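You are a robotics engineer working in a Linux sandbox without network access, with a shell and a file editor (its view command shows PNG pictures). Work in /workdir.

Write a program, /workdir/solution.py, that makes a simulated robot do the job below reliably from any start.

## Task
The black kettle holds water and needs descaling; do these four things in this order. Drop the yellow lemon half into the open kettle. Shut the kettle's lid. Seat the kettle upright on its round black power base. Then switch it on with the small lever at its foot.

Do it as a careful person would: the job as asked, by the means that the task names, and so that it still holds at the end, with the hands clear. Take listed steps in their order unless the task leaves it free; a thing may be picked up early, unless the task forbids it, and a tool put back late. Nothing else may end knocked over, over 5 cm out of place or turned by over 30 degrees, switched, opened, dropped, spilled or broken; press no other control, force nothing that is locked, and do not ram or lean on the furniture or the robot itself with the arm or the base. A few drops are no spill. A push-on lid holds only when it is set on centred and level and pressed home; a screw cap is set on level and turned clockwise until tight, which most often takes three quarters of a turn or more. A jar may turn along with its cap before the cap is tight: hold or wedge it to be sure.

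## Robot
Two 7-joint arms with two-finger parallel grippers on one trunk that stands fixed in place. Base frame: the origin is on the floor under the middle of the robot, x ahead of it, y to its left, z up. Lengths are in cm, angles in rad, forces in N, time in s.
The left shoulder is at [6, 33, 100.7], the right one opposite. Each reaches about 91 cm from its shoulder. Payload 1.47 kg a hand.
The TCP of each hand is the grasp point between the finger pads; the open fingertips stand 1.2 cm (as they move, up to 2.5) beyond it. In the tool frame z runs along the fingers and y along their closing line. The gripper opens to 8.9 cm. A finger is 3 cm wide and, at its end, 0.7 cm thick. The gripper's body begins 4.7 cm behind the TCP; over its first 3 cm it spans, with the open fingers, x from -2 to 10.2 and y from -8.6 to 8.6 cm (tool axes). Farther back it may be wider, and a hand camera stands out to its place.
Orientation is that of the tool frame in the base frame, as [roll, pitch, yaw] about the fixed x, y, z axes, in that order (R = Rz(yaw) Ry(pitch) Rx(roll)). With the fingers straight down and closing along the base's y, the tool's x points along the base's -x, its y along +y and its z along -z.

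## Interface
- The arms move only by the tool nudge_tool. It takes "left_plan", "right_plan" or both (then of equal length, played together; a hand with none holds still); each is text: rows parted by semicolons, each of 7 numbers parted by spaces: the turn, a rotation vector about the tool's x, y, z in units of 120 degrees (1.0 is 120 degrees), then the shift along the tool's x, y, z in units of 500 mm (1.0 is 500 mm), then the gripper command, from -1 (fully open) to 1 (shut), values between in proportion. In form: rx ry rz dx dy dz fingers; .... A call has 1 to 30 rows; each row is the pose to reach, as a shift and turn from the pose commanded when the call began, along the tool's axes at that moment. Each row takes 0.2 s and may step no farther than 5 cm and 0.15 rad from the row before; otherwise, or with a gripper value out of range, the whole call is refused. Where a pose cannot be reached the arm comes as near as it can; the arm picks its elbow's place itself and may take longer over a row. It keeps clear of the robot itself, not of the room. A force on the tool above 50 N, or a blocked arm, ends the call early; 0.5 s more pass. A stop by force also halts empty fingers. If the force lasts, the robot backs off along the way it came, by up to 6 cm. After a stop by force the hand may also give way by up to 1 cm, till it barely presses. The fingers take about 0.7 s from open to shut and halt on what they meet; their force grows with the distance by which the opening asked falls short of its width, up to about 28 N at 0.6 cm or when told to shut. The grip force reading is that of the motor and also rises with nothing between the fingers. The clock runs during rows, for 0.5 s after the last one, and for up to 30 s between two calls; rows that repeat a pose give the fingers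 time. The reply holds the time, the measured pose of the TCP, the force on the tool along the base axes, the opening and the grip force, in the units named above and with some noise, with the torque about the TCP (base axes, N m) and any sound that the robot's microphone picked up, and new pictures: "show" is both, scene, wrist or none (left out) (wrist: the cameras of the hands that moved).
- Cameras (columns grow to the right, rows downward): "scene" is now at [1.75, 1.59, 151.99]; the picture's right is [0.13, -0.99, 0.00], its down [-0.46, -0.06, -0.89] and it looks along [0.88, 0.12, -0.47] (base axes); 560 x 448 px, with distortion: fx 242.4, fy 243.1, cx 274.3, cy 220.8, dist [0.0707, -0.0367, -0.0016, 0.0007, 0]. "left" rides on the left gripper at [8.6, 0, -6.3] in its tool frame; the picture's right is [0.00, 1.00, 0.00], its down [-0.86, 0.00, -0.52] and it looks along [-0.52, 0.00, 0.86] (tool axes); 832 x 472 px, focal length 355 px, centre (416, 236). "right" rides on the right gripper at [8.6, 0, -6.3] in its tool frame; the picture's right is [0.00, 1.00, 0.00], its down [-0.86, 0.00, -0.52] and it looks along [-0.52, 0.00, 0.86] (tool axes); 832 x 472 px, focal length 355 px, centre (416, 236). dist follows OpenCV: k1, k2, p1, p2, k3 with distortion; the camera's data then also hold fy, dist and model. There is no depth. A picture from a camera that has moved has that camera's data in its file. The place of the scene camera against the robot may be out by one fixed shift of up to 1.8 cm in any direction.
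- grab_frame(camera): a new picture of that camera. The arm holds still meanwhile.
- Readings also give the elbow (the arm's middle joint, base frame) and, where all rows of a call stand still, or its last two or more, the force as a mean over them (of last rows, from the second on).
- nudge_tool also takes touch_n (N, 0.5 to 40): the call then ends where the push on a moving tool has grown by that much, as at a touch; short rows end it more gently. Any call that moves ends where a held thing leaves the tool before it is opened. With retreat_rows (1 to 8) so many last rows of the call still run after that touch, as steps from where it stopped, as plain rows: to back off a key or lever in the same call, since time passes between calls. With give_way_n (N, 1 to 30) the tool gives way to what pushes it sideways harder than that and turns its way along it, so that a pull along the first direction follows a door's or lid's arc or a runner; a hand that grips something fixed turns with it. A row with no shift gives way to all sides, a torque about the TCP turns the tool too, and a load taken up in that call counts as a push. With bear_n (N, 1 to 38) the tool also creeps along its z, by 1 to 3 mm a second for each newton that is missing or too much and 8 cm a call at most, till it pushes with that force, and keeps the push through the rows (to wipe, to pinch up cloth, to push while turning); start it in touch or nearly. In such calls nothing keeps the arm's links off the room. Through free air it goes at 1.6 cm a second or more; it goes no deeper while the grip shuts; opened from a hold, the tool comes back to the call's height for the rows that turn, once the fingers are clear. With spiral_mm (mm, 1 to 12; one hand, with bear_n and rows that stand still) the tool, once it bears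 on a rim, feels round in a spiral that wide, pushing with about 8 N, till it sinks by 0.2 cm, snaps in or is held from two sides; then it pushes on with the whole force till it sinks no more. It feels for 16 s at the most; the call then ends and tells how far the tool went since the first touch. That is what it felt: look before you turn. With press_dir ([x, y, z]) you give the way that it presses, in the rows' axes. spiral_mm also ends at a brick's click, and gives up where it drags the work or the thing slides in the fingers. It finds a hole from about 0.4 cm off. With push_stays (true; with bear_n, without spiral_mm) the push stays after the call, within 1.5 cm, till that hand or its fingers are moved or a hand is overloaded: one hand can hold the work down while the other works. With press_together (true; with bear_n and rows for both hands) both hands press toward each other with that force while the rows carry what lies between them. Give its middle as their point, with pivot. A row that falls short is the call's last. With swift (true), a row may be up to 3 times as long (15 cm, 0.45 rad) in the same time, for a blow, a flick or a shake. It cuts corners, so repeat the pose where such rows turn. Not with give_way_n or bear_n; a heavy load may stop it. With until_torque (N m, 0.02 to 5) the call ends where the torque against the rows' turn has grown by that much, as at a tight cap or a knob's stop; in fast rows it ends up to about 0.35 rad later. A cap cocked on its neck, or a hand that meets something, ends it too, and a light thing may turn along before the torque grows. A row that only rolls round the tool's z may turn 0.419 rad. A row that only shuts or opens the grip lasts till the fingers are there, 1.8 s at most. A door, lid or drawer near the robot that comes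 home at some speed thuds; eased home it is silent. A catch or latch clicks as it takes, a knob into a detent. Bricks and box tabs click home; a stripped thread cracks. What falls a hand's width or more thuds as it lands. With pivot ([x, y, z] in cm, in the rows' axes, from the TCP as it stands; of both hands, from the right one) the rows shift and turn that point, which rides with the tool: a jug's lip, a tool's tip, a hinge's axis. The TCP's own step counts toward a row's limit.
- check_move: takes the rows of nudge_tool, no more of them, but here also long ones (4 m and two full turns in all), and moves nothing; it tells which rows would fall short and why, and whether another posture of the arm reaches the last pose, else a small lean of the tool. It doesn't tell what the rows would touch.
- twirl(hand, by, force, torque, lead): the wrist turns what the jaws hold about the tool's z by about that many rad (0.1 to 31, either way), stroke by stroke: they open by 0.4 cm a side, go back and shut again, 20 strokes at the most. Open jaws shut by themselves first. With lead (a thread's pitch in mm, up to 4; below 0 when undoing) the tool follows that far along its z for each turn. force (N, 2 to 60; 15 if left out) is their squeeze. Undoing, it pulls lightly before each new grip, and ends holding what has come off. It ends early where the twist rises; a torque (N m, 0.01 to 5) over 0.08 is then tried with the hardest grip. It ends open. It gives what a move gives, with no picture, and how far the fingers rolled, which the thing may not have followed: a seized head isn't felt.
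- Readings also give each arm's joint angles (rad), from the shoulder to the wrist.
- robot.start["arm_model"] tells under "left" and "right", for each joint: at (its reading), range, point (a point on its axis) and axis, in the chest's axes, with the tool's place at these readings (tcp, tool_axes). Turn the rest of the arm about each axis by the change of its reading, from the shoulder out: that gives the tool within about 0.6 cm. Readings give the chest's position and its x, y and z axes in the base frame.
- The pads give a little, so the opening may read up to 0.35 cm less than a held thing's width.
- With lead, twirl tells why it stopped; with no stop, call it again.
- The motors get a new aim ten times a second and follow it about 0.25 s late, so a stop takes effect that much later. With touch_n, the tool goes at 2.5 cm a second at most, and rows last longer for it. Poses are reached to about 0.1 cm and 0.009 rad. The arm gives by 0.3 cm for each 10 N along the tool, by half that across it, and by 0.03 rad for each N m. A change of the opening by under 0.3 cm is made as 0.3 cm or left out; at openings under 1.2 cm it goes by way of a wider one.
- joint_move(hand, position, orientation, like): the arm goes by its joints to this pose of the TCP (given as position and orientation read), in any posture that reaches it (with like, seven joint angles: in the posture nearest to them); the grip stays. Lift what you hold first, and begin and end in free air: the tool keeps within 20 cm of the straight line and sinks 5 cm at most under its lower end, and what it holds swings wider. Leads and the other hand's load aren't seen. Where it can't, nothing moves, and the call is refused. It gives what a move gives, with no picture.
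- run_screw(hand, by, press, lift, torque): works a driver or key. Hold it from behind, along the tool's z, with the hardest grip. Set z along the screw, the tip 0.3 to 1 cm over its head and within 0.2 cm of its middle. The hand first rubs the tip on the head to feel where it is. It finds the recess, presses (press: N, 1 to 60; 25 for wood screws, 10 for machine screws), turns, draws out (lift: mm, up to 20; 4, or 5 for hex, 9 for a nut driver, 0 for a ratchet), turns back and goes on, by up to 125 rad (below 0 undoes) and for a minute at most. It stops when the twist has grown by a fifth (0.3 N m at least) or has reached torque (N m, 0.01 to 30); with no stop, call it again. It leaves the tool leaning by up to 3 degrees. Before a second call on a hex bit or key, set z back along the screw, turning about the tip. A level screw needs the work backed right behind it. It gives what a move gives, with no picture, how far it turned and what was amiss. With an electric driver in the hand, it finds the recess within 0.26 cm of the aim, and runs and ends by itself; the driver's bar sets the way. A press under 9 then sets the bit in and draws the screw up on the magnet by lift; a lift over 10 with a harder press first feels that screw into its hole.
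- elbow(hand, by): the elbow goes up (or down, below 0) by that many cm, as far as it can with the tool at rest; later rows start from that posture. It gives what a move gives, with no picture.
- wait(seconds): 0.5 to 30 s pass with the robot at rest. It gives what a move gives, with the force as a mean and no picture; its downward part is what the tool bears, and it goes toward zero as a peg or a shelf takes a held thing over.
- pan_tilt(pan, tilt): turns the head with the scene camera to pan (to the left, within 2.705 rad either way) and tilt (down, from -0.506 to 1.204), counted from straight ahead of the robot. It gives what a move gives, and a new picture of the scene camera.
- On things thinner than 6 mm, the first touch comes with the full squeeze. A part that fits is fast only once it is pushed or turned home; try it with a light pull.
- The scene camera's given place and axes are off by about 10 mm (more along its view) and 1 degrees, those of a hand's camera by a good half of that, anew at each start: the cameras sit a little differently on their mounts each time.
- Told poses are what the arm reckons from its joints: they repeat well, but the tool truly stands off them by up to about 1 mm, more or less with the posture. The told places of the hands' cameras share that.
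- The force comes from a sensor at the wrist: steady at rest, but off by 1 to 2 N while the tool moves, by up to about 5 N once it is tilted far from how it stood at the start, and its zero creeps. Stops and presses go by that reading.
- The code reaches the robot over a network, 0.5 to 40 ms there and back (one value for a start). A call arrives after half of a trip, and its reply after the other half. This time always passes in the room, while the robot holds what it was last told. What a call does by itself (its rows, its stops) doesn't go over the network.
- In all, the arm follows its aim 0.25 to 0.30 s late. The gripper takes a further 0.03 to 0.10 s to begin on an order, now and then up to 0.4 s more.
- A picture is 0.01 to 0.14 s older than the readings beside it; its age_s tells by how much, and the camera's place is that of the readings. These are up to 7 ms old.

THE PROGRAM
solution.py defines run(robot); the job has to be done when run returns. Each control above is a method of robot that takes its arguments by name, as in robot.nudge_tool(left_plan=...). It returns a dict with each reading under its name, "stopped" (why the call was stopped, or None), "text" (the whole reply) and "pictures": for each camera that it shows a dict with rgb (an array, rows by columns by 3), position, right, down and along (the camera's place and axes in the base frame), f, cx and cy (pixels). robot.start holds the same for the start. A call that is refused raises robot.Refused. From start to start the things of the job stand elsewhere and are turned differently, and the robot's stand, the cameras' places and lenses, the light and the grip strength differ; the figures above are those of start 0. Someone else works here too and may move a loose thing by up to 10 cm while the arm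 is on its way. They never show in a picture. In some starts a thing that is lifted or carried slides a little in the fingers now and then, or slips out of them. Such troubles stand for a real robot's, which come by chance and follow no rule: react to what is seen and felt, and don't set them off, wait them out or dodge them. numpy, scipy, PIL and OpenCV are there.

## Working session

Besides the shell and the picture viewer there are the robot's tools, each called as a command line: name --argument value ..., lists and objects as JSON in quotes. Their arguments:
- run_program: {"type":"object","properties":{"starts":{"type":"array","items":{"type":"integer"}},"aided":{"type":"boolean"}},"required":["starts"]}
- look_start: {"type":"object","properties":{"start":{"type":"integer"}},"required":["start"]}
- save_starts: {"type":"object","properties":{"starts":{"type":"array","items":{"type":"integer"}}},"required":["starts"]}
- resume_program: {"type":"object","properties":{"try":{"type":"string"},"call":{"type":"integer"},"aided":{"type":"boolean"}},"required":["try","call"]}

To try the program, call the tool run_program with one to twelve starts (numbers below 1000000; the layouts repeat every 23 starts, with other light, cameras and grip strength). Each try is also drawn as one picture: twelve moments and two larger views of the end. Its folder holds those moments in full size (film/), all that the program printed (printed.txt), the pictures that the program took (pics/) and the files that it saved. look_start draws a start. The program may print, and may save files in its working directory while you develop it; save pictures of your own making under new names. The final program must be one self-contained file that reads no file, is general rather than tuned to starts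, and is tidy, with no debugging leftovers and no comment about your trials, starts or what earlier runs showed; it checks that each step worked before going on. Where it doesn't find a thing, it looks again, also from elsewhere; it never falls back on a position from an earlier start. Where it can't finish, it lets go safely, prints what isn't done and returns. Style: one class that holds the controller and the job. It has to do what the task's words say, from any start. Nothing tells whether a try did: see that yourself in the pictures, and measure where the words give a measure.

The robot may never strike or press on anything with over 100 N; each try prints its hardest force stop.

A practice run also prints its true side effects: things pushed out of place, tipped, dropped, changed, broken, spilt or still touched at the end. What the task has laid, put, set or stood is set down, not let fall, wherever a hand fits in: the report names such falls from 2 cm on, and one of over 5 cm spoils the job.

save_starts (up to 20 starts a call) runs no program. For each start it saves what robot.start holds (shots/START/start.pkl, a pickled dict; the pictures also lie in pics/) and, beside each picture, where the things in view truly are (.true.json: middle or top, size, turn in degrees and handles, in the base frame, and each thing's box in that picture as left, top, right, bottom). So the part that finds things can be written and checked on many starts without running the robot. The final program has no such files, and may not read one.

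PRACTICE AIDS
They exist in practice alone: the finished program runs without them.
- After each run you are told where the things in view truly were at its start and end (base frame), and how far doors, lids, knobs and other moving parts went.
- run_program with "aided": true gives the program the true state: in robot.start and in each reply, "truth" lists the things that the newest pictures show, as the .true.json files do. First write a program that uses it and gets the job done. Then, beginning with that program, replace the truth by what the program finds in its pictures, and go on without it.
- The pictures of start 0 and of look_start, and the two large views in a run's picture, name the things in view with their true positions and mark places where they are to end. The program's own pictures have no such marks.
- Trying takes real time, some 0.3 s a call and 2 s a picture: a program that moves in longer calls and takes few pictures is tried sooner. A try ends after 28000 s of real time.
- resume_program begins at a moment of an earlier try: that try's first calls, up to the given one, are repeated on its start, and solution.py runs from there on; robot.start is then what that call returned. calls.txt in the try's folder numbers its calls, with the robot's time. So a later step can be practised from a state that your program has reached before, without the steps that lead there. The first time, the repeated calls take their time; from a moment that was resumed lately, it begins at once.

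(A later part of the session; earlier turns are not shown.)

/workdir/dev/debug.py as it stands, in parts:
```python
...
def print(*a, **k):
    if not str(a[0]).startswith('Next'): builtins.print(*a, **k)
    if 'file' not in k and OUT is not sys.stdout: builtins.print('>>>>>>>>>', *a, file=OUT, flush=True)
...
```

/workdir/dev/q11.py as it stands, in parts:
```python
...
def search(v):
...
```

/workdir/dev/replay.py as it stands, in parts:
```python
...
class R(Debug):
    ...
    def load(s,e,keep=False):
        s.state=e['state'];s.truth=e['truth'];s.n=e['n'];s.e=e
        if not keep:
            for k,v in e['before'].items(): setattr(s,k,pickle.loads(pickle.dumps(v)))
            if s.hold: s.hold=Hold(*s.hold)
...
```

run_program --starts '[300,301,302,303,304,305,306,307,308,309,310,311]'

```text
start 300: the program ran to its end; ended at 194 s after 161 calls; force stops 0; side effects: none; picture: runs/055_start300/film.png
truly, at the start (base frame, cm): lemon half middle [88.7, 30.8, 93.0], turned -8.0 degrees; kettle middle [49.2, 14.5, 100.8], turned -116.0 degrees; kettle lid middle [48.3, 12.5, 116.6], turned to 81.8 degrees (shut 0.0, open 82.0); kettle base top [79.3, -13.0, 92.7], turned -170.0 degrees; kettle switch middle [39.4, 16.6, 93.2], turned to 0.0 degrees (shut 0.0, open 14.0)
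truly, at the end (base frame, cm): kettle middle [76.6, -15.3, 102.4], turned -138.0 degrees; kettle lid middle [78.7, -13.5, 112.5], turned to -0.0 degrees (shut 0.0, open 82.0); kettle switch middle [68.5, -9.8, 93.9], turned to 14.0 degrees (shut 0.0, open 14.0); kettle base plug middle [80.2, -24.0, 108.0], turned -135.0 degrees
truly, parts that move: kettle lid turns from 0 (shut) to 82 (open) degrees: 81.8 at the start, -0 to 81.8 on the way, -0 at the end; kettle switch turns from 0 (shut) to 14 (open) degrees: 0 at the start, 0 to 14 on the way, 14 at the end; top sink unit drawer slides from 0 (shut) to 475 (open) mm: 0 at the start, 0 to 0 on the way, 0 at the end; second sink unit drawer slides from 0 (shut) to 475 (open) mm: 0 at the start, 0 to 0 on the way, 0 at the end; tap lever turns from 0 (shut) to 40 (open) degrees: -0 at the start, -0 to -0 on the way, -0 at the end
Next: drop the lemon into the kettle.
Next: shut the lid.
Next: seat the kettle on its base.
Next: switch the kettle on.
Done.

start 301: the program ran to its end; ended at 212 s after 165 calls; force stops 0; side effects: none; picture: runs/055_start301/film.png
truly, at the start (base frame, cm): lemon half middle [57.4, 25.4, 93.0], turned 171.0 degrees; kettle middle [58.5, 7.2, 100.8], turned -94.0 degrees; kettle lid middle [58.4, 5.1, 116.6], turned to 81.8 degrees (shut 0.0, open 82.0); kettle base top [79.2, -0.8, 92.7], turned 92.0 degrees; kettle switch middle [48.7, 5.6, 93.2], turned to 0.0 degrees (shut 0.0, open 14.0)
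truly, at the end (base frame, cm): kettle middle [78.4, -3.7, 102.4], turned -103.0 degrees; kettle lid middle [79.1, -1.0, 112.5], turned to -0.0 degrees (shut 0.0, open 82.0); kettle switch middle [68.6, -3.9, 93.9], turned to 14.0 degrees (shut 0.0, open 14.0); sponge middle [59.8, 43.0, 92.6]
truly, parts that move: kettle lid turns from 0 (shut) to 82 (open) degrees: 81.8 at the start, -0 to 81.8 on the way, -0 at the end; kettle switch turns from 0 (shut) to 14 (open) degrees: 0 at the start, 0 to 14 on the way, 14 at the end; top sink unit drawer slides from 0 (shut) to 475 (open) mm: 0 at the start, 0 to 0 on the way, 0 at the end; second sink unit drawer slides from 0 (shut) to 475 (open) mm: 0 at the start, 0 to 0 on the way, 0 at the end
Next: drop the lemon into the kettle.
Next: shut the lid.
Next: seat the kettle on its base.
Next: switch the kettle on.
Done.

start 302: the program ran to its end; ended at 282 s after 211 calls; force stops 0; side effects: none; picture: runs/055_start302/film.png
truly, at the start (base frame, cm): lemon half middle [57.0, 22.1, 93.0], turned 32.0 degrees; kettle middle [60.7, 3.6, 100.8], turned 82.0 degrees; kettle lid middle [60.9, 5.7, 116.6], turned to 81.8 degrees (shut 0.0, open 82.0); kettle base top [87.7, 13.5, 92.7], turned 173.0 degrees
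truly, at the end (base frame, cm): kettle middle [85.0, 12.2, 102.4], turned -154.0 degrees; kettle lid middle [87.5, 13.4, 112.5], turned to -0.0 degrees (shut 0.0, open 82.0); kettle switch middle [78.7, 19.7, 93.8], turned to 14.0 degrees (shut 0.0, open 14.0); sponge middle [59.8, 38.0, 92.6]
truly, parts that move: kettle lid turns from 0 (shut) to 82 (open) degrees: 81.8 at the start, -0 to 81.9 on the way, -0 at the end; kettle switch turns from 0 (shut) to 14 (open) degrees: 0 at the start, 0 to 14 on the way, 14 at the end; top sink unit drawer slides from 0 (shut) to 475 (open) mm: 0 at the start, 0 to 0 on the way, 0 at the end; second sink unit drawer slides from 0 (shut) to 475 (open) mm: 0 at the start, 0 to 0 on the way, 0 at the end; tap spout turns from 0 (shut) to 60 (open) degrees: 0 at the start, 0 to 0 on the way, 0 at the end
Next: drop the lemon into the kettle.
Next: shut the lid.
Next: shut the lid.
Next: seat the kettle on its base.
Next: switch the kettle on.
Done.

start 303: the program ran to its end; ended at 227 s after 185 calls; force stops 0; side effects: none; picture: runs/055_start303/film.png
truly, at the start (base frame, cm): lemon half middle [73.2, 9.8, 93.0], turned 54.0 degrees; kettle middle [64.0, -13.4, 100.8], turned -130.0 degrees; kettle lid middle [62.6, -15.1, 116.6], turned to 81.8 degrees (shut 0.0, open 82.0); kettle base top [94.5, 19.7, 92.7], turned -174.0 degrees; kettle switch middle [55.0, -9.1, 93.2], turned to 0.0 degrees (shut 0.0, open 14.0)
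truly, at the end (base frame, cm): kettle middle [92.4, 17.8, 102.4], turned -141.0 degrees; kettle lid middle [94.6, 19.5, 112.5], turned to -0.0 degrees (shut 0.0, open 82.0); kettle switch middle [84.6, 23.7, 93.8], turned to 14.0 degrees (shut 0.0, open 14.0); sponge middle [59.8, 38.0, 92.6]
truly, parts that move: kettle lid turns from 0 (shut) to 82 (open) degrees: 81.8 at the start, -0 to 81.8 on the way, -0 at the end; kettle switch turns from 0 (shut) to 14 (open) degrees: 0 at the start, 0 to 14 on the way, 14 at the end; top sink unit drawer slides from 0 (shut) to 475 (open) mm: 0 at the start, 0 to 0 on the way, 0 at the end; second sink unit drawer slides from 0 (shut) to 475 (open) mm: 0 at the start, 0 to 0 on the way, 0 at the end; third sink unit drawer slides from 0 (shut) to 475 (open) mm: 0 at the start, 0 to 0 on the way, 0 at the end
Next: drop the lemon into the kettle.
Next: drop the lemon into the kettle.
Next: shut the lid.
Next: seat the kettle on its base.
Next: switch the kettle on.
Done.

start 304: the program ran to its end; ended at 196 s after 166 calls; force stops 0; side effects: none; picture: runs/055_start304/film.png
truly, at the start (base frame, cm): lemon half middle [71.3, 42.4, 93.0], turned -127.0 degrees; kettle middle [57.7, -12.1, 100.8], turned 89.0 degrees; kettle lid middle [57.7, -9.9, 116.6], turned to 81.8 degrees (shut 0.0, open 82.0); kettle base top [84.7, 0.9, 92.7], turned -101.0 degrees; kettle switch middle [67.4, -9.9, 93.2], turned to 0.0 degrees (shut 0.0, open 14.0)
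truly, at the end (base frame, cm): kettle middle [81.9, 2.1, 102.4], turned 159.0 degrees; kettle lid middle [84.5, 1.0, 112.5], turned to -0.0 degrees (shut 0.0, open 82.0); kettle switch middle [83.2, 11.9, 93.9], turned to 14.0 degrees (shut 0.0, open 14.0); sponge middle [59.8, 38.0, 92.6]
truly, parts that move: kettle lid turns from 0 (shut) to 82 (open) degrees: 81.8 at the start, -0 to 81.8 on the way, -0 at the end; kettle switch turns from 0 (shut) to 14 (open) degrees: 0 at the start, 0 to 14 on the way, 14 at the end; top sink unit drawer slides from 0 (shut) to 475 (open) mm: 0 at the start, 0 to 0 on the way, 0 at the end; tap lever turns from 0 (shut) to 40 (open) degrees: -0 at the start, -0 to -0 on the way, -0 at the end; second sink unit drawer slides from 0 (shut) to 475 (open) mm: 0 at the start, 0 to 0 on the way, 0 at the end
Next: drop the lemon into the kettle.
Next: shut the lid.
Next: seat the kettle on its base.
Next: switch the kettle on.
Done.

start 305: the program ran to its end; ended at 201 s after 158 calls; force stops 0; side effects: none; picture: runs/055_start305/film.png
truly, at the start (base frame, cm): lemon half middle [58.8, 35.2, 93.0], turned 110.0 degrees; kettle middle [52.8, 8.5, 100.8], turned -5.0 degrees; kettle lid middle [55.0, 8.4, 116.6], turned to 81.8 degrees (shut 0.0, open 82.0); kettle base top [73.3, -16.6, 92.7], turned 98.0 degrees; kettle switch middle [54.3, -1.3, 93.2], turned to 0.0 degrees (shut 0.0, open 14.0)
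truly, at the end (base frame, cm): kettle middle [71.7, -20.0, 102.4], turned -115.0 degrees; kettle lid middle [72.9, -17.5, 112.5], turned to -0.0 degrees (shut 0.0, open 82.0); kettle switch middle [62.0, -18.0, 93.9], turned to 14.0 degrees (shut 0.0, open 14.0); kettle base plug middle [80.2, -24.0, 108.0], turned -135.0 degrees; kettle base cord middle [73.1, -29.4, 97.6]
truly, parts that move: kettle lid turns from 0 (shut) to 82 (open) degrees: 81.8 at the start, -0 to 81.8 on the way, -0 at the end; kettle switch turns from 0 (shut) to 14 (open) degrees: 0 at the start, 0 to 14 on the way, 14 at the end; top sink unit drawer slides from 0 (shut) to 475 (open) mm: 0 at the start, 0 to 0 on the way, 0 at the end; second sink unit drawer slides from 0 (shut) to 475 (open) mm: 0 at the start, 0 to 0 on the way, 0 at the end
Next: drop the lemon into the kettle.
Next: shut the lid.
Next: seat the kettle on its base.
Next: switch the kettle on.
Done.

start 306: the program ran to its end; ended at 251 s after 191 calls; force stops 0; side effects: none; picture: runs/055_start306/film.png
truly, at the start (base frame, cm): lemon half middle [79.1, 23.7, 93.0], turned 87.0 degrees; kettle middle [80.9, -17.7, 100.8], turned 8.0 degrees; kettle lid middle [83.0, -17.3, 116.6], turned to 81.8 degrees (shut 0.0, open 82.0); kettle base top [70.1, 5.5, 92.7], turned 166.0 degrees; kettle switch middle [84.6, -26.9, 93.2], turned to 0.0 degrees (shut 0.0, open 14.0)
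truly, at the end (base frame, cm): kettle middle [67.6, 7.7, 102.4], turned 136.0 degrees; kettle lid middle [69.5, 5.7, 112.5], turned to -0.0 degrees (shut 0.0, open 82.0); kettle switch middle [72.6, 16.2, 93.8], turned to 14.0 degrees (shut 0.0, open 14.0); sponge middle [59.8, 38.0, 92.6]
truly, parts that move: kettle lid turns from 0 (shut) to 82 (open) degrees: 81.8 at the start, -0 to 81.9 on the way, -0 at the end; kettle switch turns from 0 (shut) to 14 (open) degrees: 0 at the start, 0 to 14 on the way, 14 at the end; top sink unit drawer slides from 0 (shut) to 475 (open) mm: 0 at the start, 0 to 0 on the way, 0 at the end; second sink unit drawer slides from 0 (shut) to 475 (open) mm: 0 at the start, 0 to 0 on the way, 0 at the end
Next: drop the lemon into the kettle.
Next: shut the lid.
Next: shut the lid.
Next: seat the kettle on its base.
Next: switch the kettle on.
Done.

start 307: the program ran to its end; ended at 194 s after 157 calls; force stops 0; side effects: none; picture: runs/055_start307/film.png
truly, at the start (base frame, cm): lemon half middle [69.3, 29.3, 93.0], turned -55.0 degrees; kettle middle [60.4, -1.6, 100.8], turned -90.0 degrees; kettle lid middle [60.4, -3.7, 116.6], turned to 81.8 degrees (shut 0.0, open 82.0); kettle base top [89.6, -16.5, 92.7], turned -53.0 degrees; kettle switch middle [50.7, -4.0, 93.2], turned to 0.0 degrees (shut 0.0, open 14.0)
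truly, at the end (base frame, cm): kettle middle [87.9, -19.2, 102.4], turned -119.0 degrees; kettle lid middle [89.3, -16.8, 112.5], turned to -0.0 degrees (shut 0.0, open 82.0); kettle switch middle [78.4, -16.6, 93.8], turned to 14.0 degrees (shut 0.0, open 14.0); sponge middle [59.8, 33.0, 92.6]
truly, parts that move: kettle lid turns from 0 (shut) to 82 (open) degrees: 81.8 at the start, -0 to 81.8 on the way, -0 at the end; kettle switch turns from 0 (shut) to 14 (open) degrees: 0 at the start, 0 to 14 on the way, 14 at the end; top sink unit drawer slides from 0 (shut) to 475 (open) mm: 0 at the start, 0 to 0 on the way, 0 at the end; second sink unit drawer slides from 0 (shut) to 475 (open) mm: 0 at the start, 0 to 0 on the way, 0 at the end
Next: drop the lemon into the kettle.
Next: shut the lid.
Next: seat the kettle on its base.
Next: switch the kettle on.
Done.

start 308: the program ran to its end; ended at 194 s after 165 calls; force stops 0; side effects: none; picture: runs/055_start308/film.png
truly, at the start (base frame, cm): lemon half middle [56.9, 17.2, 93.0], turned -55.0 degrees; kettle middle [78.9, -19.3, 100.8], turned -66.0 degrees; kettle lid middle [79.8, -21.3, 116.6], turned to 81.8 degrees (shut 0.0, open 82.0); kettle base top [86.2, 9.0, 92.7], turned 176.0 degrees; kettle switch middle [71.0, -25.4, 93.2], turned to 0.0 degrees (shut 0.0, open 14.0)
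truly, at the end (base frame, cm): kettle middle [85.8, 6.0, 102.4], turned -96.0 degrees; kettle lid middle [86.2, 8.8, 112.5], turned to -0.0 degrees (shut 0.0, open 82.0); kettle switch middle [76.1, 4.7, 93.9], turned to 14.0 degrees (shut 0.0, open 14.0); sponge middle [64.8, 33.0, 92.6]
truly, parts that move: kettle lid turns from 0 (shut) to 82 (open) degrees: 81.8 at the start, -0 to 81.8 on the way, -0 at the end; kettle switch turns from 0 (shut) to 14 (open) degrees: 0 at the start, 0 to 14 on the way, 14 at the end; top sink unit drawer slides from 0 (shut) to 475 (open) mm: 0 at the start, 0 to 0 on the way, 0 at the end; second sink unit drawer slides from 0 (shut) to 475 (open) mm: 0 at the start, 0 to 0 on the way, 0 at the end
Next: drop the lemon into the kettle.
Next: shut the lid.
Next: seat the kettle on its base.
Next: switch the kettle on.
Done.

start 309: the program ran to its end; ended at 370 s after 297 calls; force stops 0; side effects: none; picture: runs/055_start309/film.png
truly, at the start (base frame, cm): lemon half middle [93.7, 21.4, 93.0], turned -3.0 degrees; kettle middle [64.5, 8.5, 100.8], turned -137.0 degrees; kettle lid middle [63.0, 7.0, 116.6], turned to 81.8 degrees (shut 0.0, open 82.0); kettle base top [90.2, -20.8, 92.7], turned 60.0 degrees; kettle switch middle [56.2, 13.9, 93.2], turned to 0.0 degrees (shut 0.0, open 14.0)
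truly, at the end (base frame, cm): kettle middle [89.0, -23.1, 102.4], turned -118.0 degrees; kettle lid middle [90.4, -20.7, 112.5], turned to -0.0 degrees (shut 0.0, open 82.0); kettle switch middle [79.5, -20.6, 93.9], turned to 14.0 degrees (shut 0.0, open 14.0)
truly, parts that move: kettle lid turns from 0 (shut) to 82 (open) degrees: 81.8 at the start, -0 to 82 on the way, -0 at the end; kettle switch turns from 0 (shut) to 14 (open) degrees: 0 at the start, 0 to 14 on the way, 14 at the end; top sink unit drawer slides from 0 (shut) to 475 (open) mm: 0 at the start, 0 to 0 on the way, 0 at the end; second sink unit drawer slides from 0 (shut) to 475 (open) mm: 0 at the start, 0 to 0 on the way, 0 at the end
Next: drop the lemon into the kettle.
Next: drop the lemon into the kettle.
Next: shut the lid.
Next: seat the kettle on its base.
Next: seat the kettle on its base.
Next: switch the kettle on.
Done.

start 310: the program ran to its end; ended at 97 s after 120 calls; force stops 0; side effects: none; picture: runs/055_start310/film.png
truly, at the start (base frame, cm): lemon half middle [69.4, 8.3, 93.0], turned 90.0 degrees; kettle middle [59.3, -10.3, 100.8], turned 96.0 degrees; kettle lid middle [59.0, -8.1, 116.6], turned to 81.8 degrees (shut 0.0, open 82.0); kettle switch middle [68.6, -6.9, 93.2], turned to 0.0 degrees (shut 0.0, open 14.0)
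truly, at the end (base frame, cm): lemon half middle [106.7, 5.8, 92.8], turned 85.0 degrees; kettle middle [59.2, -10.3, 100.8], turned 96.0 degrees; kettle lid middle [59.5, -13.1, 110.9], turned to -0.0 degrees (shut 0.0, open 82.0); kettle base top [81.2, -12.6, 92.7], turned 178.0 degrees; kettle switch middle [68.6, -6.9, 93.2], turned to 0.0 degrees (shut 0.0, open 14.0); sponge middle [64.8, 38.0, 92.6]
truly, parts that move: kettle lid turns from 0 (shut) to 82 (open) degrees: 81.8 at the start, -0 to 81.8 on the way, -0 at the end; kettle switch turns from 0 (shut) to 14 (open) degrees: 0 at the start, 0 to 0 on the way, 0 at the end; top sink unit drawer slides from 0 (shut) to 475 (open) mm: 0 at the start, 0 to 0 on the way, 0 at the end; second sink unit drawer slides from 0 (shut) to 475 (open) mm: 0 at the start, 0 to 0 on the way, 0 at the end; third sink unit drawer slides from 0 (shut) to 475 (open) mm: 0 at the start, 0 to 0 on the way, 0 at the end
Next: drop the lemon into the kettle.
Setback: stopped (right hand): the held thing left the tool; the commanded pose is now the measured one.
Next: drop the lemon into the kettle.
Setback: the lid is not open.
Next: drop the lemon into the kettle.
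Setback: the lid is not open.
Next: drop the lemon into the kettle.
Setback: the lid is not open.
Next: drop the lemon into the kettle.
Setback: the lid is not open.
Next: drop the lemon into the kettle.
Setback: the lid is not open.
Next: drop the lemon into the kettle.
Setback: the lid is not open.
Next: drop the lemon into the kettle.
Setback: the lid is not open.
Next: drop the lemon into the kettle.
Setback: the lid is not open.
Next: drop the lemon into the kettle.
Setback: the lid is not open.
Next: drop the lemon into the kettle.
Setback: the lid is not open.
Next: drop the lemon into the kettle.
Setback: the lid is not open.
Next: drop the lemon into the kettle.
Setback: the lid is not open.
Next: drop the lemon into the kettle.
Setback: the lid is not open.
Next: drop the lemon into the kettle.
Setback: the lid is not open.
Next: drop the lemon into the kettle.
Setback: the lid is not open.
Next: drop the lemon into the kettle.
Setback: the lid is not open.
Next: drop the lemon into the kettle.
Setback: the lid is not open.
Next: drop the lemon into the kettle.
Setback: the lid is not open.
Next: drop the lemon into the kettle.
Setback: the lid is not open.
Not done: drop the lemon into the kettle; seat the kettle on its base; switch the kettle on

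start 311: the program ran to its end; ended at 223 s after 196 calls; force stops 0; side effects: none; picture: runs/055_start311/film.png
truly, at the start (base frame, cm): lemon half middle [63.3, 26.9, 93.0], turned 150.0 degrees; kettle middle [65.2, 4.6, 100.8], turned -136.0 degrees; kettle lid middle [63.6, 3.0, 116.6], turned to 81.8 degrees (shut 0.0, open 82.0); kettle base top [93.7, 20.4, 92.7], turned 30.0 degrees; kettle switch middle [56.7, 9.8, 93.2], turned to 0.0 degrees (shut 0.0, open 14.0)
truly, at the end (base frame, cm): kettle middle [91.7, 18.6, 102.4], turned -138.0 degrees; kettle lid middle [93.8, 20.5, 112.5], turned to -0.0 degrees (shut 0.0, open 82.0); kettle switch middle [83.6, 24.2, 93.9], turned to 14.0 degrees (shut 0.0, open 14.0); sponge middle [64.8, 43.0, 92.6]
truly, parts that move: kettle lid turns from 0 (shut) to 82 (open) degrees: 81.8 at the start, -0 to 81.8 on the way, -0 at the end; kettle switch turns from 0 (shut) to 14 (open) degrees: 0 at the start, 0 to 14 on the way, 14 at the end; top sink unit drawer slides from 0 (shut) to 475 (open) mm: 0 at the start, 0 to 0 on the way, 0 at the end; second sink unit drawer slides from 0 (shut) to 475 (open) mm: 0 at the start, 0 to 0 on the way, 0 at the end
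Next: drop the lemon into the kettle.
Next: drop the lemon into the kettle.
Next: shut the lid.
Next: seat the kettle on its base.
Next: switch the kettle on.
Done.
```

View /workdir/runs/055_start310/film.png

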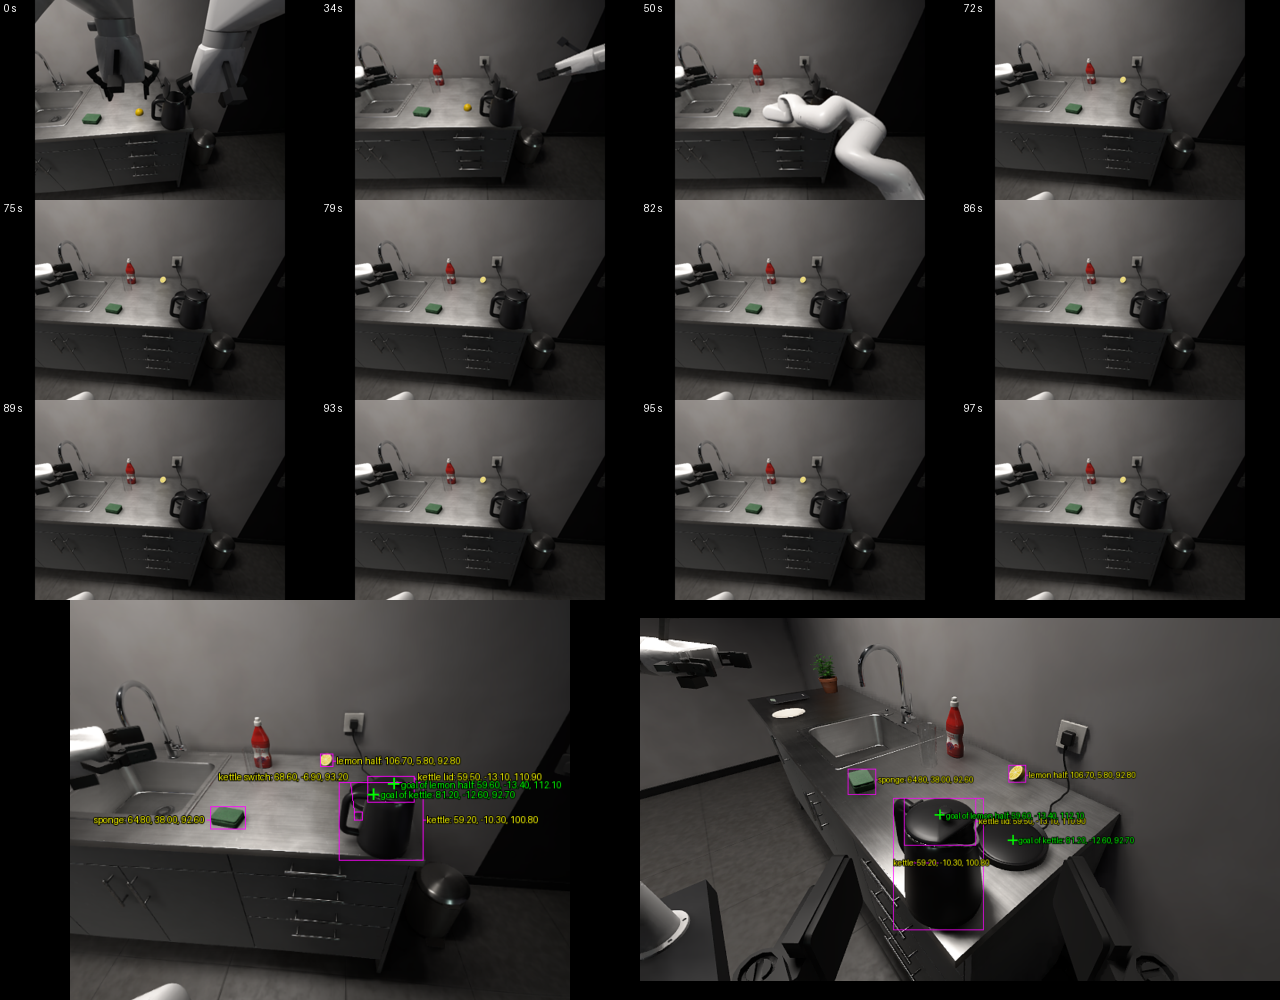

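```bash
cd /workdir; sed -n 1,56p runs/055_start310/calls.txt | tr '\n' ';'; ls runs/055_start310/pics | grep png | head -40 | tr '\n' ' '; ls runs/055_start310/film; cp solution.py dev/final_v7.py; rm -rf src_v7; cp -r src src_v7
```

```text
1 1.5 s joint_move;2 2.7 s joint_move;3 9.0 s joint_move;4 10.8 s joint_move;5 12.3 s joint_move;6 13.7 s joint_move;7 15.2 s joint_move;8 16.6 s joint_move;9 18.0 s joint_move;10 19.3 s joint_move;11 20.5 s joint_move;12 21.9 s joint_move;13 23.2 s joint_move;14 24.3 s pan_tilt;15 24.4 s grab_frame;16 24.4 s grab_frame;17 24.5 s grab_frame;18 34.0 s joint_move;19 35.5 s joint_move;20 36.9 s joint_move;21 38.2 s joint_move;22 39.6 s joint_move;23 41.0 s joint_move;24 41.0 s grab_frame;25 41.1 s grab_frame;26 41.2 s grab_frame;27 44.0 s nudge_tool;28 44.0 s grab_frame;29 44.1 s grab_frame;30 44.1 s grab_frame;31 48.3 s nudge_tool;32 49.9 s nudge_tool;33 51.0 s nudge_tool;34 52.6 s nudge_tool;35 54.5 s joint_move;36 56.1 s joint_move;37 57.5 s joint_move;38 58.9 s joint_move;39 60.6 s joint_move;40 62.1 s joint_move;41 63.6 s joint_move;42 64.9 s joint_move;43 66.2 s joint_move;44 67.8 s nudge_tool;45 68.8 s pan_tilt;46 68.9 s grab_frame;47 69.0 s grab_frame;48 69.0 s grab_frame;49 71.9 s pan_tilt;50 71.9 s grab_frame;51 72.0 s grab_frame;52 72.0 s grab_frame;53 73.3 s pan_tilt;54 73.3 s grab_frame;55 73.4 s grab_frame;56 73.5 s grab_frame;000_left.png 000_right.png 000_scene.png 017_scene.png 018_scene.png 019_left.png 020_right.png 029_scene.png 030_left.png 031_right.png 033_scene.png 034_left.png 035_right.png 054_scene.png 055_scene.png 056_left.png 057_right.png 058_scene.png 059_scene.png 060_left.png 061_right.png 062_scene.png 063_scene.png 064_left.png 065_right.png 066_scene.png 067_scene.png 068_left.png 069_right.png 070_scene.png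 071_scene.png 072_left.png 073_right.png 074_scene.png 075_scene.png 076_left.png 077_right.png 078_scene.png 079_scene.png 080_left.png 00_0s.png
01_34s.png
02_50s.png
03_72s.png
04_75s.png
05_79s.png
06_82s.png
07_86s.png
08_89s.png
09_93s.png
10_95s.png
11_97s.png
```

```bash
cd /workdir; cat > solution.py <<'EOF'
def run(robot):
    s = robot.start
    print({k: v for k, v in s.items() if k.startswith("right_") or k in ("stopped", "clock", "heard")})
    for c in ("scene", "left", "right"):
        robot.grab_frame(camera=c)
EOF
```

```text
(no output)
```

resume_program --try "055_start310" --call 34

```text
start 310: the program ran to its end; ended at 53 s after 3 calls; force stops 0; side effects: lemon half is still touched; picture: runs/056_start310/film.png
truly, at the start (base frame, cm): lemon half middle [69.4, 8.3, 93.0], turned 90.0 degrees; kettle middle [59.3, -10.3, 100.8], turned 96.0 degrees; kettle lid middle [59.0, -8.1, 116.6], turned to 81.8 degrees (shut 0.0, open 82.0); kettle switch middle [68.6, -6.9, 93.2], turned to 0.0 degrees (shut 0.0, open 14.0)
truly, at the end (base frame, cm): lemon half middle [66.6, 9.2, 101.7], turned 90.0 degrees; kettle middle [59.3, -10.3, 100.8], turned 96.0 degrees; kettle lid middle [59.0, -8.1, 116.6], turned to 81.8 degrees (shut 0.0, open 82.0); kettle base top [81.2, -12.6, 92.7], turned 178.0 degrees; kettle switch middle [68.6, -6.9, 93.2], turned to 0.0 degrees (shut 0.0, open 14.0); top sink unit drawer middle [77.5, 7.1, 78.7], slid to 0.0 (shut 0.0, open 47.5); kettle base middle [81.2, -12.6, 92.1], turned -92.0 degrees; sponge middle [64.8, 38.0, 92.6]; used highball glass middle [90.0, 35.0, 98.5], turned 180.0 degrees; second sink unit drawer middle [77.5, 7.1, 64.1], slid to 0.0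 (shut 0.0, open 47.5); kettle base cord middle [104.5, -10.2, 94.3]
truly, parts that move: kettle lid turns from 0 (shut) to 82 (open) degrees: 81.8 at the start, 81.8 to 81.8 on the way, 81.8 at the end; kettle switch turns from 0 (shut) to 14 (open) degrees: 0 at the start, 0 to 0 on the way, 0 at the end; top sink unit drawer slides from 0 (shut) to 475 (open) mm: 0 at the start, 0 to 0 on the way, 0 at the end; second sink unit drawer slides from 0 (shut) to 475 (open) mm: 0 at the start, 0 to 0 on the way, 0 at the end; third sink unit drawer slides from 0 (shut) to 475 (open) mm: 0 at the start, 0 to 0 on the way, 0 at the end
{'stopped': None, 'clock': 52.6, 'right_position': [65.78, 9.39, 102.28], 'right_orientation': [-3.138, -1.002, -0.285], 'right_ft_force': [-0.4, -0.3, -0.4], 'right_moment': [0.03, -0.01, 0.06], 'right_finger_gap': 5.2, 'right_finger_force': 19.8, 'right_joint angles': [0.92, 0.614, -0.15, 1.346, -1.038, 0.934, 1.649], 'right_elbow': [19.41, -16.71, 121.68]}
```

resume_program --try "055_start310" --call 35

```text
start 310: the program ran to its end; ended at 55 s after 3 calls; force stops 0; side effects: lemon half is still touched; picture: runs/057_start310/film.png
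truly, at the start (base frame, cm): lemon half middle [69.4, 8.3, 93.0], turned 90.0 degrees; kettle middle [59.3, -10.3, 100.8], turned 96.0 degrees; kettle lid middle [59.0, -8.1, 116.6], turned to 81.8 degrees (shut 0.0, open 82.0); kettle switch middle [68.6, -6.9, 93.2], turned to 0.0 degrees (shut 0.0, open 14.0)
truly, at the end (base frame, cm): lemon half middle [65.9, 7.2, 116.5], turned 104.0 degrees; kettle middle [59.3, -10.3, 100.8], turned 96.0 degrees; kettle lid middle [59.0, -8.1, 116.6], turned to 81.8 degrees (shut 0.0, open 82.0); kettle base top [81.2, -12.6, 92.7], turned 178.0 degrees; kettle switch middle [68.6, -6.9, 93.2], turned to 0.0 degrees (shut 0.0, open 14.0); kettle base middle [81.2, -12.6, 92.1], turned -92.0 degrees; sponge middle [64.8, 38.0, 92.6]; top sink unit drawer middle [77.5, 7.1, 78.7], slid to 0.0 (shut 0.0, open 47.5); used highball glass middle [90.0, 35.0, 98.5], turned 180.0 degrees
truly, parts that move: kettle lid turns from 0 (shut) to 82 (open) degrees: 81.8 at the start, 81.8 to 81.8 on the way, 81.8 at the end; kettle switch turns from 0 (shut) to 14 (open) degrees: 0 at the start, 0 to 0 on the way, 0 at the end; top sink unit drawer slides from 0 (shut) to 475 (open) mm: 0 at the start, 0 to 0 on the way, 0 at the end; second sink unit drawer slides from 0 (shut) to 475 (open) mm: 0 at the start, 0 to 0 on the way, 0 at the end
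{'stopped': None, 'clock': 54.5, 'right_position': [65.15, 7.23, 117.14], 'right_orientation': [-3.14, -0.88, -0.038], 'right_ft_force': [-0.4, 0.0, -0.4], 'right_moment': [-0.01, -0.02, 0.01], 'right_finger_gap': 5.2, 'right_finger_force': 19.8, 'right_joint angles': [0.817, 0.393, -0.105, 1.283, -0.7, 0.894, 1.056], 'right_elbow': [17.41, -21.71, 125.78]}
```

resume_program --try "055_start310" --call 36

```text
start 310: the program ran to its end; ended at 56 s after 3 calls; force stops 0; side effects: lemon half is still touched; picture: runs/058_start310/film.png
truly, at the start (base frame, cm): lemon half middle [69.4, 8.3, 93.0], turned 90.0 degrees; kettle middle [59.3, -10.3, 100.8], turned 96.0 degrees; kettle lid middle [59.0, -8.1, 116.6], turned to 81.8 degrees (shut 0.0, open 82.0); kettle switch middle [68.6, -6.9, 93.2], turned to 0.0 degrees (shut 0.0, open 14.0)
truly, at the end (base frame, cm): lemon half middle [62.3, 3.9, 133.3], turned 124.0 degrees; kettle middle [59.3, -10.3, 100.8], turned 96.0 degrees; kettle lid middle [59.0, -8.1, 116.6], turned to 81.8 degrees (shut 0.0, open 82.0); kettle base top [81.2, -12.6, 92.7], turned 178.0 degrees; kettle switch middle [68.6, -6.9, 93.2], turned to 0.0 degrees (shut 0.0, open 14.0); sponge middle [64.8, 38.0, 92.6]
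truly, parts that move: kettle lid turns from 0 (shut) to 82 (open) degrees: 81.8 at the start, 81.8 to 81.8 on the way, 81.8 at the end; kettle switch turns from 0 (shut) to 14 (open) degrees: 0 at the start, 0 to 0 on the way, 0 at the end; top sink unit drawer slides from 0 (shut) to 475 (open) mm: 0 at the start, 0 to 0 on the way, 0 at the end; second sink unit drawer slides from 0 (shut) to 475 (open) mm: 0 at the start, 0 to 0 on the way, 0 at the end
{'stopped': None, 'clock': 56.1, 'right_position': [61.51, 3.62, 133.92], 'right_orientation': [-3.126, -0.955, 0.291], 'right_ft_force': [-0.5, 0.1, -0.5], 'right_moment': [-0.01, -0.02, -0.02], 'right_finger_gap': 5.2, 'right_finger_force': 19.8, 'right_joint angles': [0.648, 0.176, 0.014, 1.208, -0.379, 0.869, 0.469], 'right_elbow': [14.21, -26.71, 128.58]}
```

resume_program --try "055_start310" --call 37

```text
start 310: the program ran to its end; ended at 58 s after 3 calls; force stops 0; side effects: lemon half is still touched; picture: runs/059_start310/film.png
truly, at the start (base frame, cm): lemon half middle [69.4, 8.3, 93.0], turned 90.0 degrees; kettle middle [59.3, -10.3, 100.8], turned 96.0 degrees; kettle lid middle [59.0, -8.1, 116.6], turned to 81.8 degrees (shut 0.0, open 82.0); kettle switch middle [68.6, -6.9, 93.2], turned to 0.0 degrees (shut 0.0, open 14.0)
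truly, at the end (base frame, cm): lemon half middle [54.7, -1.2, 149.4], turned 144.0 degrees; kettle middle [59.3, -10.3, 100.8], turned 96.0 degrees; kettle lid middle [59.0, -8.1, 116.6], turned to 81.8 degrees (shut 0.0, open 82.0); kettle base top [81.2, -12.6, 92.7], turned 178.0 degrees; kettle switch middle [68.6, -6.9, 93.2], turned to 0.0 degrees (shut 0.0, open 14.0); sponge middle [64.8, 38.0, 92.6]
truly, parts that move: kettle lid turns from 0 (shut) to 82 (open) degrees: 81.8 at the start, 81.8 to 81.8 on the way, 81.8 at the end; kettle switch turns from 0 (shut) to 14 (open) degrees: 0 at the start, 0 to 0 on the way, 0 at the end; top sink unit drawer slides from 0 (shut) to 475 (open) mm: 0 at the start, 0 to 0 on the way, 0 at the end; second sink unit drawer slides from 0 (shut) to 475 (open) mm: 0 at the start, 0 to 0 on the way, 0 at the end
{'stopped': None, 'clock': 57.5, 'right_position': [53.58, -1.88, 151.13], 'right_orientation': [2.785, -1.191, 0.962], 'right_ft_force': [-0.3, -0.4, -0.6], 'right_moment': [0.02, -0.02, 0.01], 'right_finger_gap': 4.77, 'right_finger_force': 18.5, 'right_joint angles': [0.539, -0.042, 0.037, 1.143, 0.007, 0.826, -0.143], 'right_elbow': [9.41, -30.81, 130.18]}
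```

```bash
cd /workdir; cp dev/final_v7.py solution.py; ls runs | tail -4
```

```text
056_start310
057_start310
058_start310
059_start310
```

```bash
cd /workdir; grep -l "held thing left" runs/*/printed.txt runs/*/trace.txt 2>/dev/null | tr '\n' ' '; echo; python3 - <<'EOF'
import pickle,glob,numpy as np
out=[]
for f in sorted(glob.glob('/workdir/runs/0[345]*/calls.pkl')):
    C=pickle.load(open(f,'rb'))
    for h in ('left','right'):
        idx=[i for i,c in enumerate(C) if 4.9<c[3][h+'_finger_gap']<5.5 and 15<c[3][h+'_finger_force']<24]
        if len(idx)>5:
            idx=[i for i in idx if i-idx[0]<40]
            z=[C[i][3][h+'_position'][2] for i in idx]; jm=sum(C[i][1]=='joint_move' for i in idx)
            out.append((f.split('/')[3],int(f.split('start')[1].split('/')[0])%23,h[0],round(max(z)),jm,round(C[idx[-1]][3]['clock']-C[idx[0]][3]['clock'])))
print(len(out))
import collections
by=collections.defaultdict(list)
for o in out: by[o[1]].append(o[2:])
for k in sorted(by): print(k,' '.join('%s%d/%d/%ds'%o for o in by[k]))
EOF
```

```text
runs/004_start2/printed.txt runs/005_start2/printed.txt runs/019_start28/printed.txt runs/022_start47/printed.txt runs/026_start55/printed.txt runs/027_start55/printed.txt runs/055_start310/printed.txt runs/019_start28/trace.txt runs/022_start47/trace.txt runs/026_start55/trace.txt runs/034_start122/trace.txt runs/035_start122/trace.txt 
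19
1 l128/2/7s r107/0/5s l129/4/14s r108/0/45s l124/1/13s
2 l130/2/12s
3 l108/0/16s r151/3/12s
4 l120/2/11s l142/9/28s
9 r108/0/24s r108/0/23s
10 r107/0/0s r108/0/8s r108/0/11s
14 l131/2/14s r104/0/7s l131/2/13s r104/0/4s
```

```bash
cd /workdir; cat > dev/q41.py <<'EOF'
import pickle,glob,re,collections,numpy as np
by=collections.defaultdict(list)
for f in sorted(glob.glob('/workdir/runs/0[2345]*/calls.pkl')):
    C={c[0]:c for c in pickle.load(open(f,'rb'))}; T=open(f.replace('calls.pkl','trace.txt')).read()
    m=re.search(r'(\d+) +\d+ grip 3.7',T); 
    if not m: continue
    a=int(m[1]); m=re.search(r'(\d+) +\d+ == approach drop_route (\w+)',T[m.end():])
    if not m: continue
    h=m[2]; n=int(m[1])+1; z=[];g=[]
    while n in C and C[n][1]=='joint_move': z.append(C[n][3][h+'_position'][2]); g.append(C[n][3][h+'_finger_gap']); n+=1
    if z: by[int(f.split('start')[1].split('/')[0])%23].append('%s%d/%d'%(h[0],max(z),len(z)))
for k in sorted(by): print(k,' '.join(by[k]))
EOF
python3 dev/q41.py; grep -B6 -A6 "held thing left" runs/019_start28/trace.txt runs/022_start47/trace.txt runs/026_start55/trace.txt | cut -c1-150 | head -60
```

```text
0 r148/4 r154/3 r138/4 r147/4
1 l128/3 l128/4 l128/2 l128/3
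2 l130/2 l129/2
3 r141/4 r139/4 r152/4 r150/4 r137/4 r131/5
4 l128/3 l134/7 l141/9
5 l130/4 l130/4 l129/4
6 l130/3 l132/3
7 l134/2 l131/4 l129/1 l128/5 l127/1 l146/4 l150/4
8 l130/2 l131/2
9 r128/5 r129/5 r129/5 r138/5 r135/5
10 l134/4 l134/4 l131/4 l132/4 l139/4 l139/4 l143/4 l132/4 l135/4 l155/4 l139/3 l137/4 l138/5 l136/4 l130/4 l148/4 l136/3 l131/5 l134/4
11 r134/6 r131/5 r148/6
14 l131/2 l131/2 l131/2
15 r128/3 r129/2 r130/2 r135/2 r130/2 r128/2 r128/3 r131/2 r131/2 r132/2
16 r135/4 r153/5 r132/5
17 r134/4
18 r166/7 r148/7 r130/9 r129/4 r147/3 r158/3
21 l128/2 l137/2 l130/2 l129/3 l129/2 l133/2
runs/019_start28/trace.txt- 15    16 lid 0.69
runs/019_start28/trace.txt->>>>>>>>> Next: drop the lemon into the kettle.
runs/019_start28/trace.txt- 15    16 == approach take_route left 0.3 [0.48 0.55 0.35 0.36 0.   0.2 ]
runs/019_start28/trace.txt- 21    28 look  K82(-0.0 -0.1 z0.0 y-0 t0.0/0) B80(0.6 -0.9) L79(0.9 -0.9)
runs/019_start28/trace.txt- 25    31 look  K82(0.3 -0.4 z-0.0 y-1 t0.0/0) B80(0.7 -0.8) L76(0.9 -0.8)
runs/019_start28/trace.txt- 27    36 grip 4.8 5.04 [-0.9, 0.9, 2.8] [0.06, -0.04, -0.02]
runs/019_start28/trace.txt: 28    37 STOP stopped in row 3 (left hand): the held thing left the tool; the commanded pose is now the  [-1.1, 0.1, 0.4] 
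runs/019_start28/trace.txt:>>>>>>>>> Setback: stopped in row 3 (left hand): the held thing left the tool; the commanded pose is now the measured one.
runs/019_start28/trace.txt- 38    46 look  K83(0.2 -0.3 z-0.0 y-1 t0.0/0) B76(0.4 -0.9)
runs/019_start28/trace.txt- 38    46 lid 0.83
runs/019_start28/trace.txt->>>>>>>>> Next: drop the lemon into the kettle.
runs/019_start28/trace.txt- 38    46 == approach take_route left 0.2 [0.43 0.53 0.05 0.32 0.   1.  ]
runs/019_start28/trace.txt- 44    53 look  K83(0.2 -0.3 z0.0 y-1 t0.0/0) B81(0.6 -0.7) L79(0.8 -0.6)
runs/019_start28/trace.txt- 48    56 look  K82(0.2 -0.3 z-0.0 y-1 t0.0/0) B81(0.6 -0.7) L76(0.8 -0.6)
runs/019_start28/trace.txt- 50    62 grip 4.8 5.09 [-1.0, 0.8, 1.7] [-0.02, -0.06, 0.01]
runs/019_start28/trace.txt- 52    64 == approach drop_route left 5.1 [0.41 0.28 0.57 0.89 0.57 0.57]
runs/019_start28/trace.txt- 53    66 heard: thud
runs/019_start28/trace.txt: 53    66 STOP stopped (left hand): the held thing left the tool; the commanded pose is now the measured  [-0.8, -3.9, 3.6]
runs/019_start28/trace.txt:>>>>>>>>> Setback: stopped (left hand): the held thing left the tool; the commanded pose is now the measured one.
runs/019_start28/trace.txt- 60    71 look  K82(0.2 -0.3 z-0.0 y-0 t0.0/0) B78(0.5 -0.7)
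runs/019_start28/trace.txt- 60    71 lid 0.83
runs/019_start28/trace.txt->>>>>>>>> Next: drop the lemon into the kettle.
runs/019_start28/trace.txt- 64    73 look  K82(0.2 -0.2 z-0.0 y-0 t0.0/0) B79(0.5 -0.7) L26MISS
runs/019_start28/trace.txt- 73    83 look  K81(0.2 -0.3 z0.0 y-0 t0.0/0) B90(0.4 -0.7) L44(0.6 1.3) K81(0.2 -0.3 z0.0 y-0 t0.0/0) B90(0.3 -0.7) L43/41
runs/019_start28/trace.txt- 73    83 == approach take_route left 0.8 [0.65 0.38 0.44 0.63 0.01 0.75]
--
runs/022_start47/trace.txt- 15    16 == approach take_route left 1.7 [0.38 0.29 0.24 0.55 0.03 0.99]
runs/022_start47/trace.txt- 20    25 look  K86(0.1 0.2 z-0.0 y1 t0.0/0) B83(0.0 -0.1) L80(0.0 -0.1)
runs/022_start47/trace.txt- 24    28 look  K82(0.1 0.1 z-0.0 y0 t0.0/0) B83(0.1 -0.2) L79(0.0 -0.1)
runs/022_start47/trace.txt- 26    34 grip 4.8 5.4 [0.4, -1.0, 0.2] [0.15, 0.03, 0.09]
runs/022_start47/trace.txt- 28    37 == approach drop_route left 0.8 [0.17 0.39 0.   0.23 0.01 0.44]
runs/022_start47/trace.txt- 29    38 heard: thud
runs/022_start47/trace.txt: 29    38 STOP stopped (left hand): the held thing left the tool; the commanded pose is now the measured  [0.1, -0.8, 3.2] 
runs/022_start47/trace.txt:>>>>>>>>> Setback: stopped (left hand): the held thing left the tool; the commanded pose is now the measured one.
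runs/022_start47/trace.txt- 36    43 look  K88(0.1 -0.0 z0.0 y-0 t0.0/0) B86(0.1 -0.2)
runs/022_start47/trace.txt- 36    43 lid 0.90
runs/022_start47/trace.txt->>>>>>>>> Next: drop the lemon into the kettle.
runs/022_start47/trace.txt- 36    43 == approach take_route left 0.2 [0.25 0.5  0.35 0.46 0.   0.4 ]
runs/022_start47/trace.txt- 41    49 look  K86(0.1 0.1 z-0.0 y0 t0.0/0) B84(0.1 -0.2) L41/41(-0.6 -0.5)
runs/022_start47/trace.txt- 45    52 look  K85(0.1 0.0 z-0.0 y0 t0.0/0) B83(0.1 -0.2) L30/31(-0.4 -0.4)
--
runs/026_start55/trace.txt- 12    12 == approach take_route right 1.3 [0.77 0.33 0.62 0.84 0.   0.71]
runs/026_start55/trace.txt- 19    27 look  K72(-0.0 0.2 z0.0 y1 t0.0/0) B85(0.0 0.1) L74T0/0(0.0 0.0)
runs/026_start55/trace.txt- 23    30 look  K82(-0.0 0.1 z-0.0 y0 t0.0/0) B69(0.2 0.2) L73T0/0(0.0 0.0)
runs/026_start55/trace.txt- 25    37 grip 4.8 5.25 [1.2, 0.1, -1.1] [0.11, 0.1, 0.13]
runs/026_start55/trace.txt- 27    40 == approach drop_route right 2.2 [0.31 0.04 0.83 0.27 1.   0.21]
runs/026_start55/trace.txt- 29    43 heard: thud
runs/026_start55/trace.txt: 29    43 STOP stopped (right hand): the held thing left the tool; the commanded pose is now the measured [1.9, -1.2, -0.6]
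runs/026_start55/trace.txt:>>>>>>>>> Setback: stopped (right hand): the held thing left the tool; the commanded pose is now the measured one.
runs/026_start55/trace.txt- 30    45 heard: thud, thud
runs/026_start55/trace.txt- 38    53 look  K82(0.1 0.2 z-0.0 y-0 t0.0/0) B78(0.3 0.2)
runs/026_start55/trace.txt- 38    53 lid 0.80
runs/026_start55/trace.txt->>>>>>>>> Next: drop the lemon into the kettle.
runs/026_start55/trace.txt- 42    55 look  K82(0.1 0.2 z-0.0 y-0 t0.0/0) B76(0.3 0.2) LMISS
runs/026_start55/trace.txt- 52    65 look  K83(0.1 -0.0 z-0.0 y-0 t0.0/0) B88(0.3 0.1) LMISS
```

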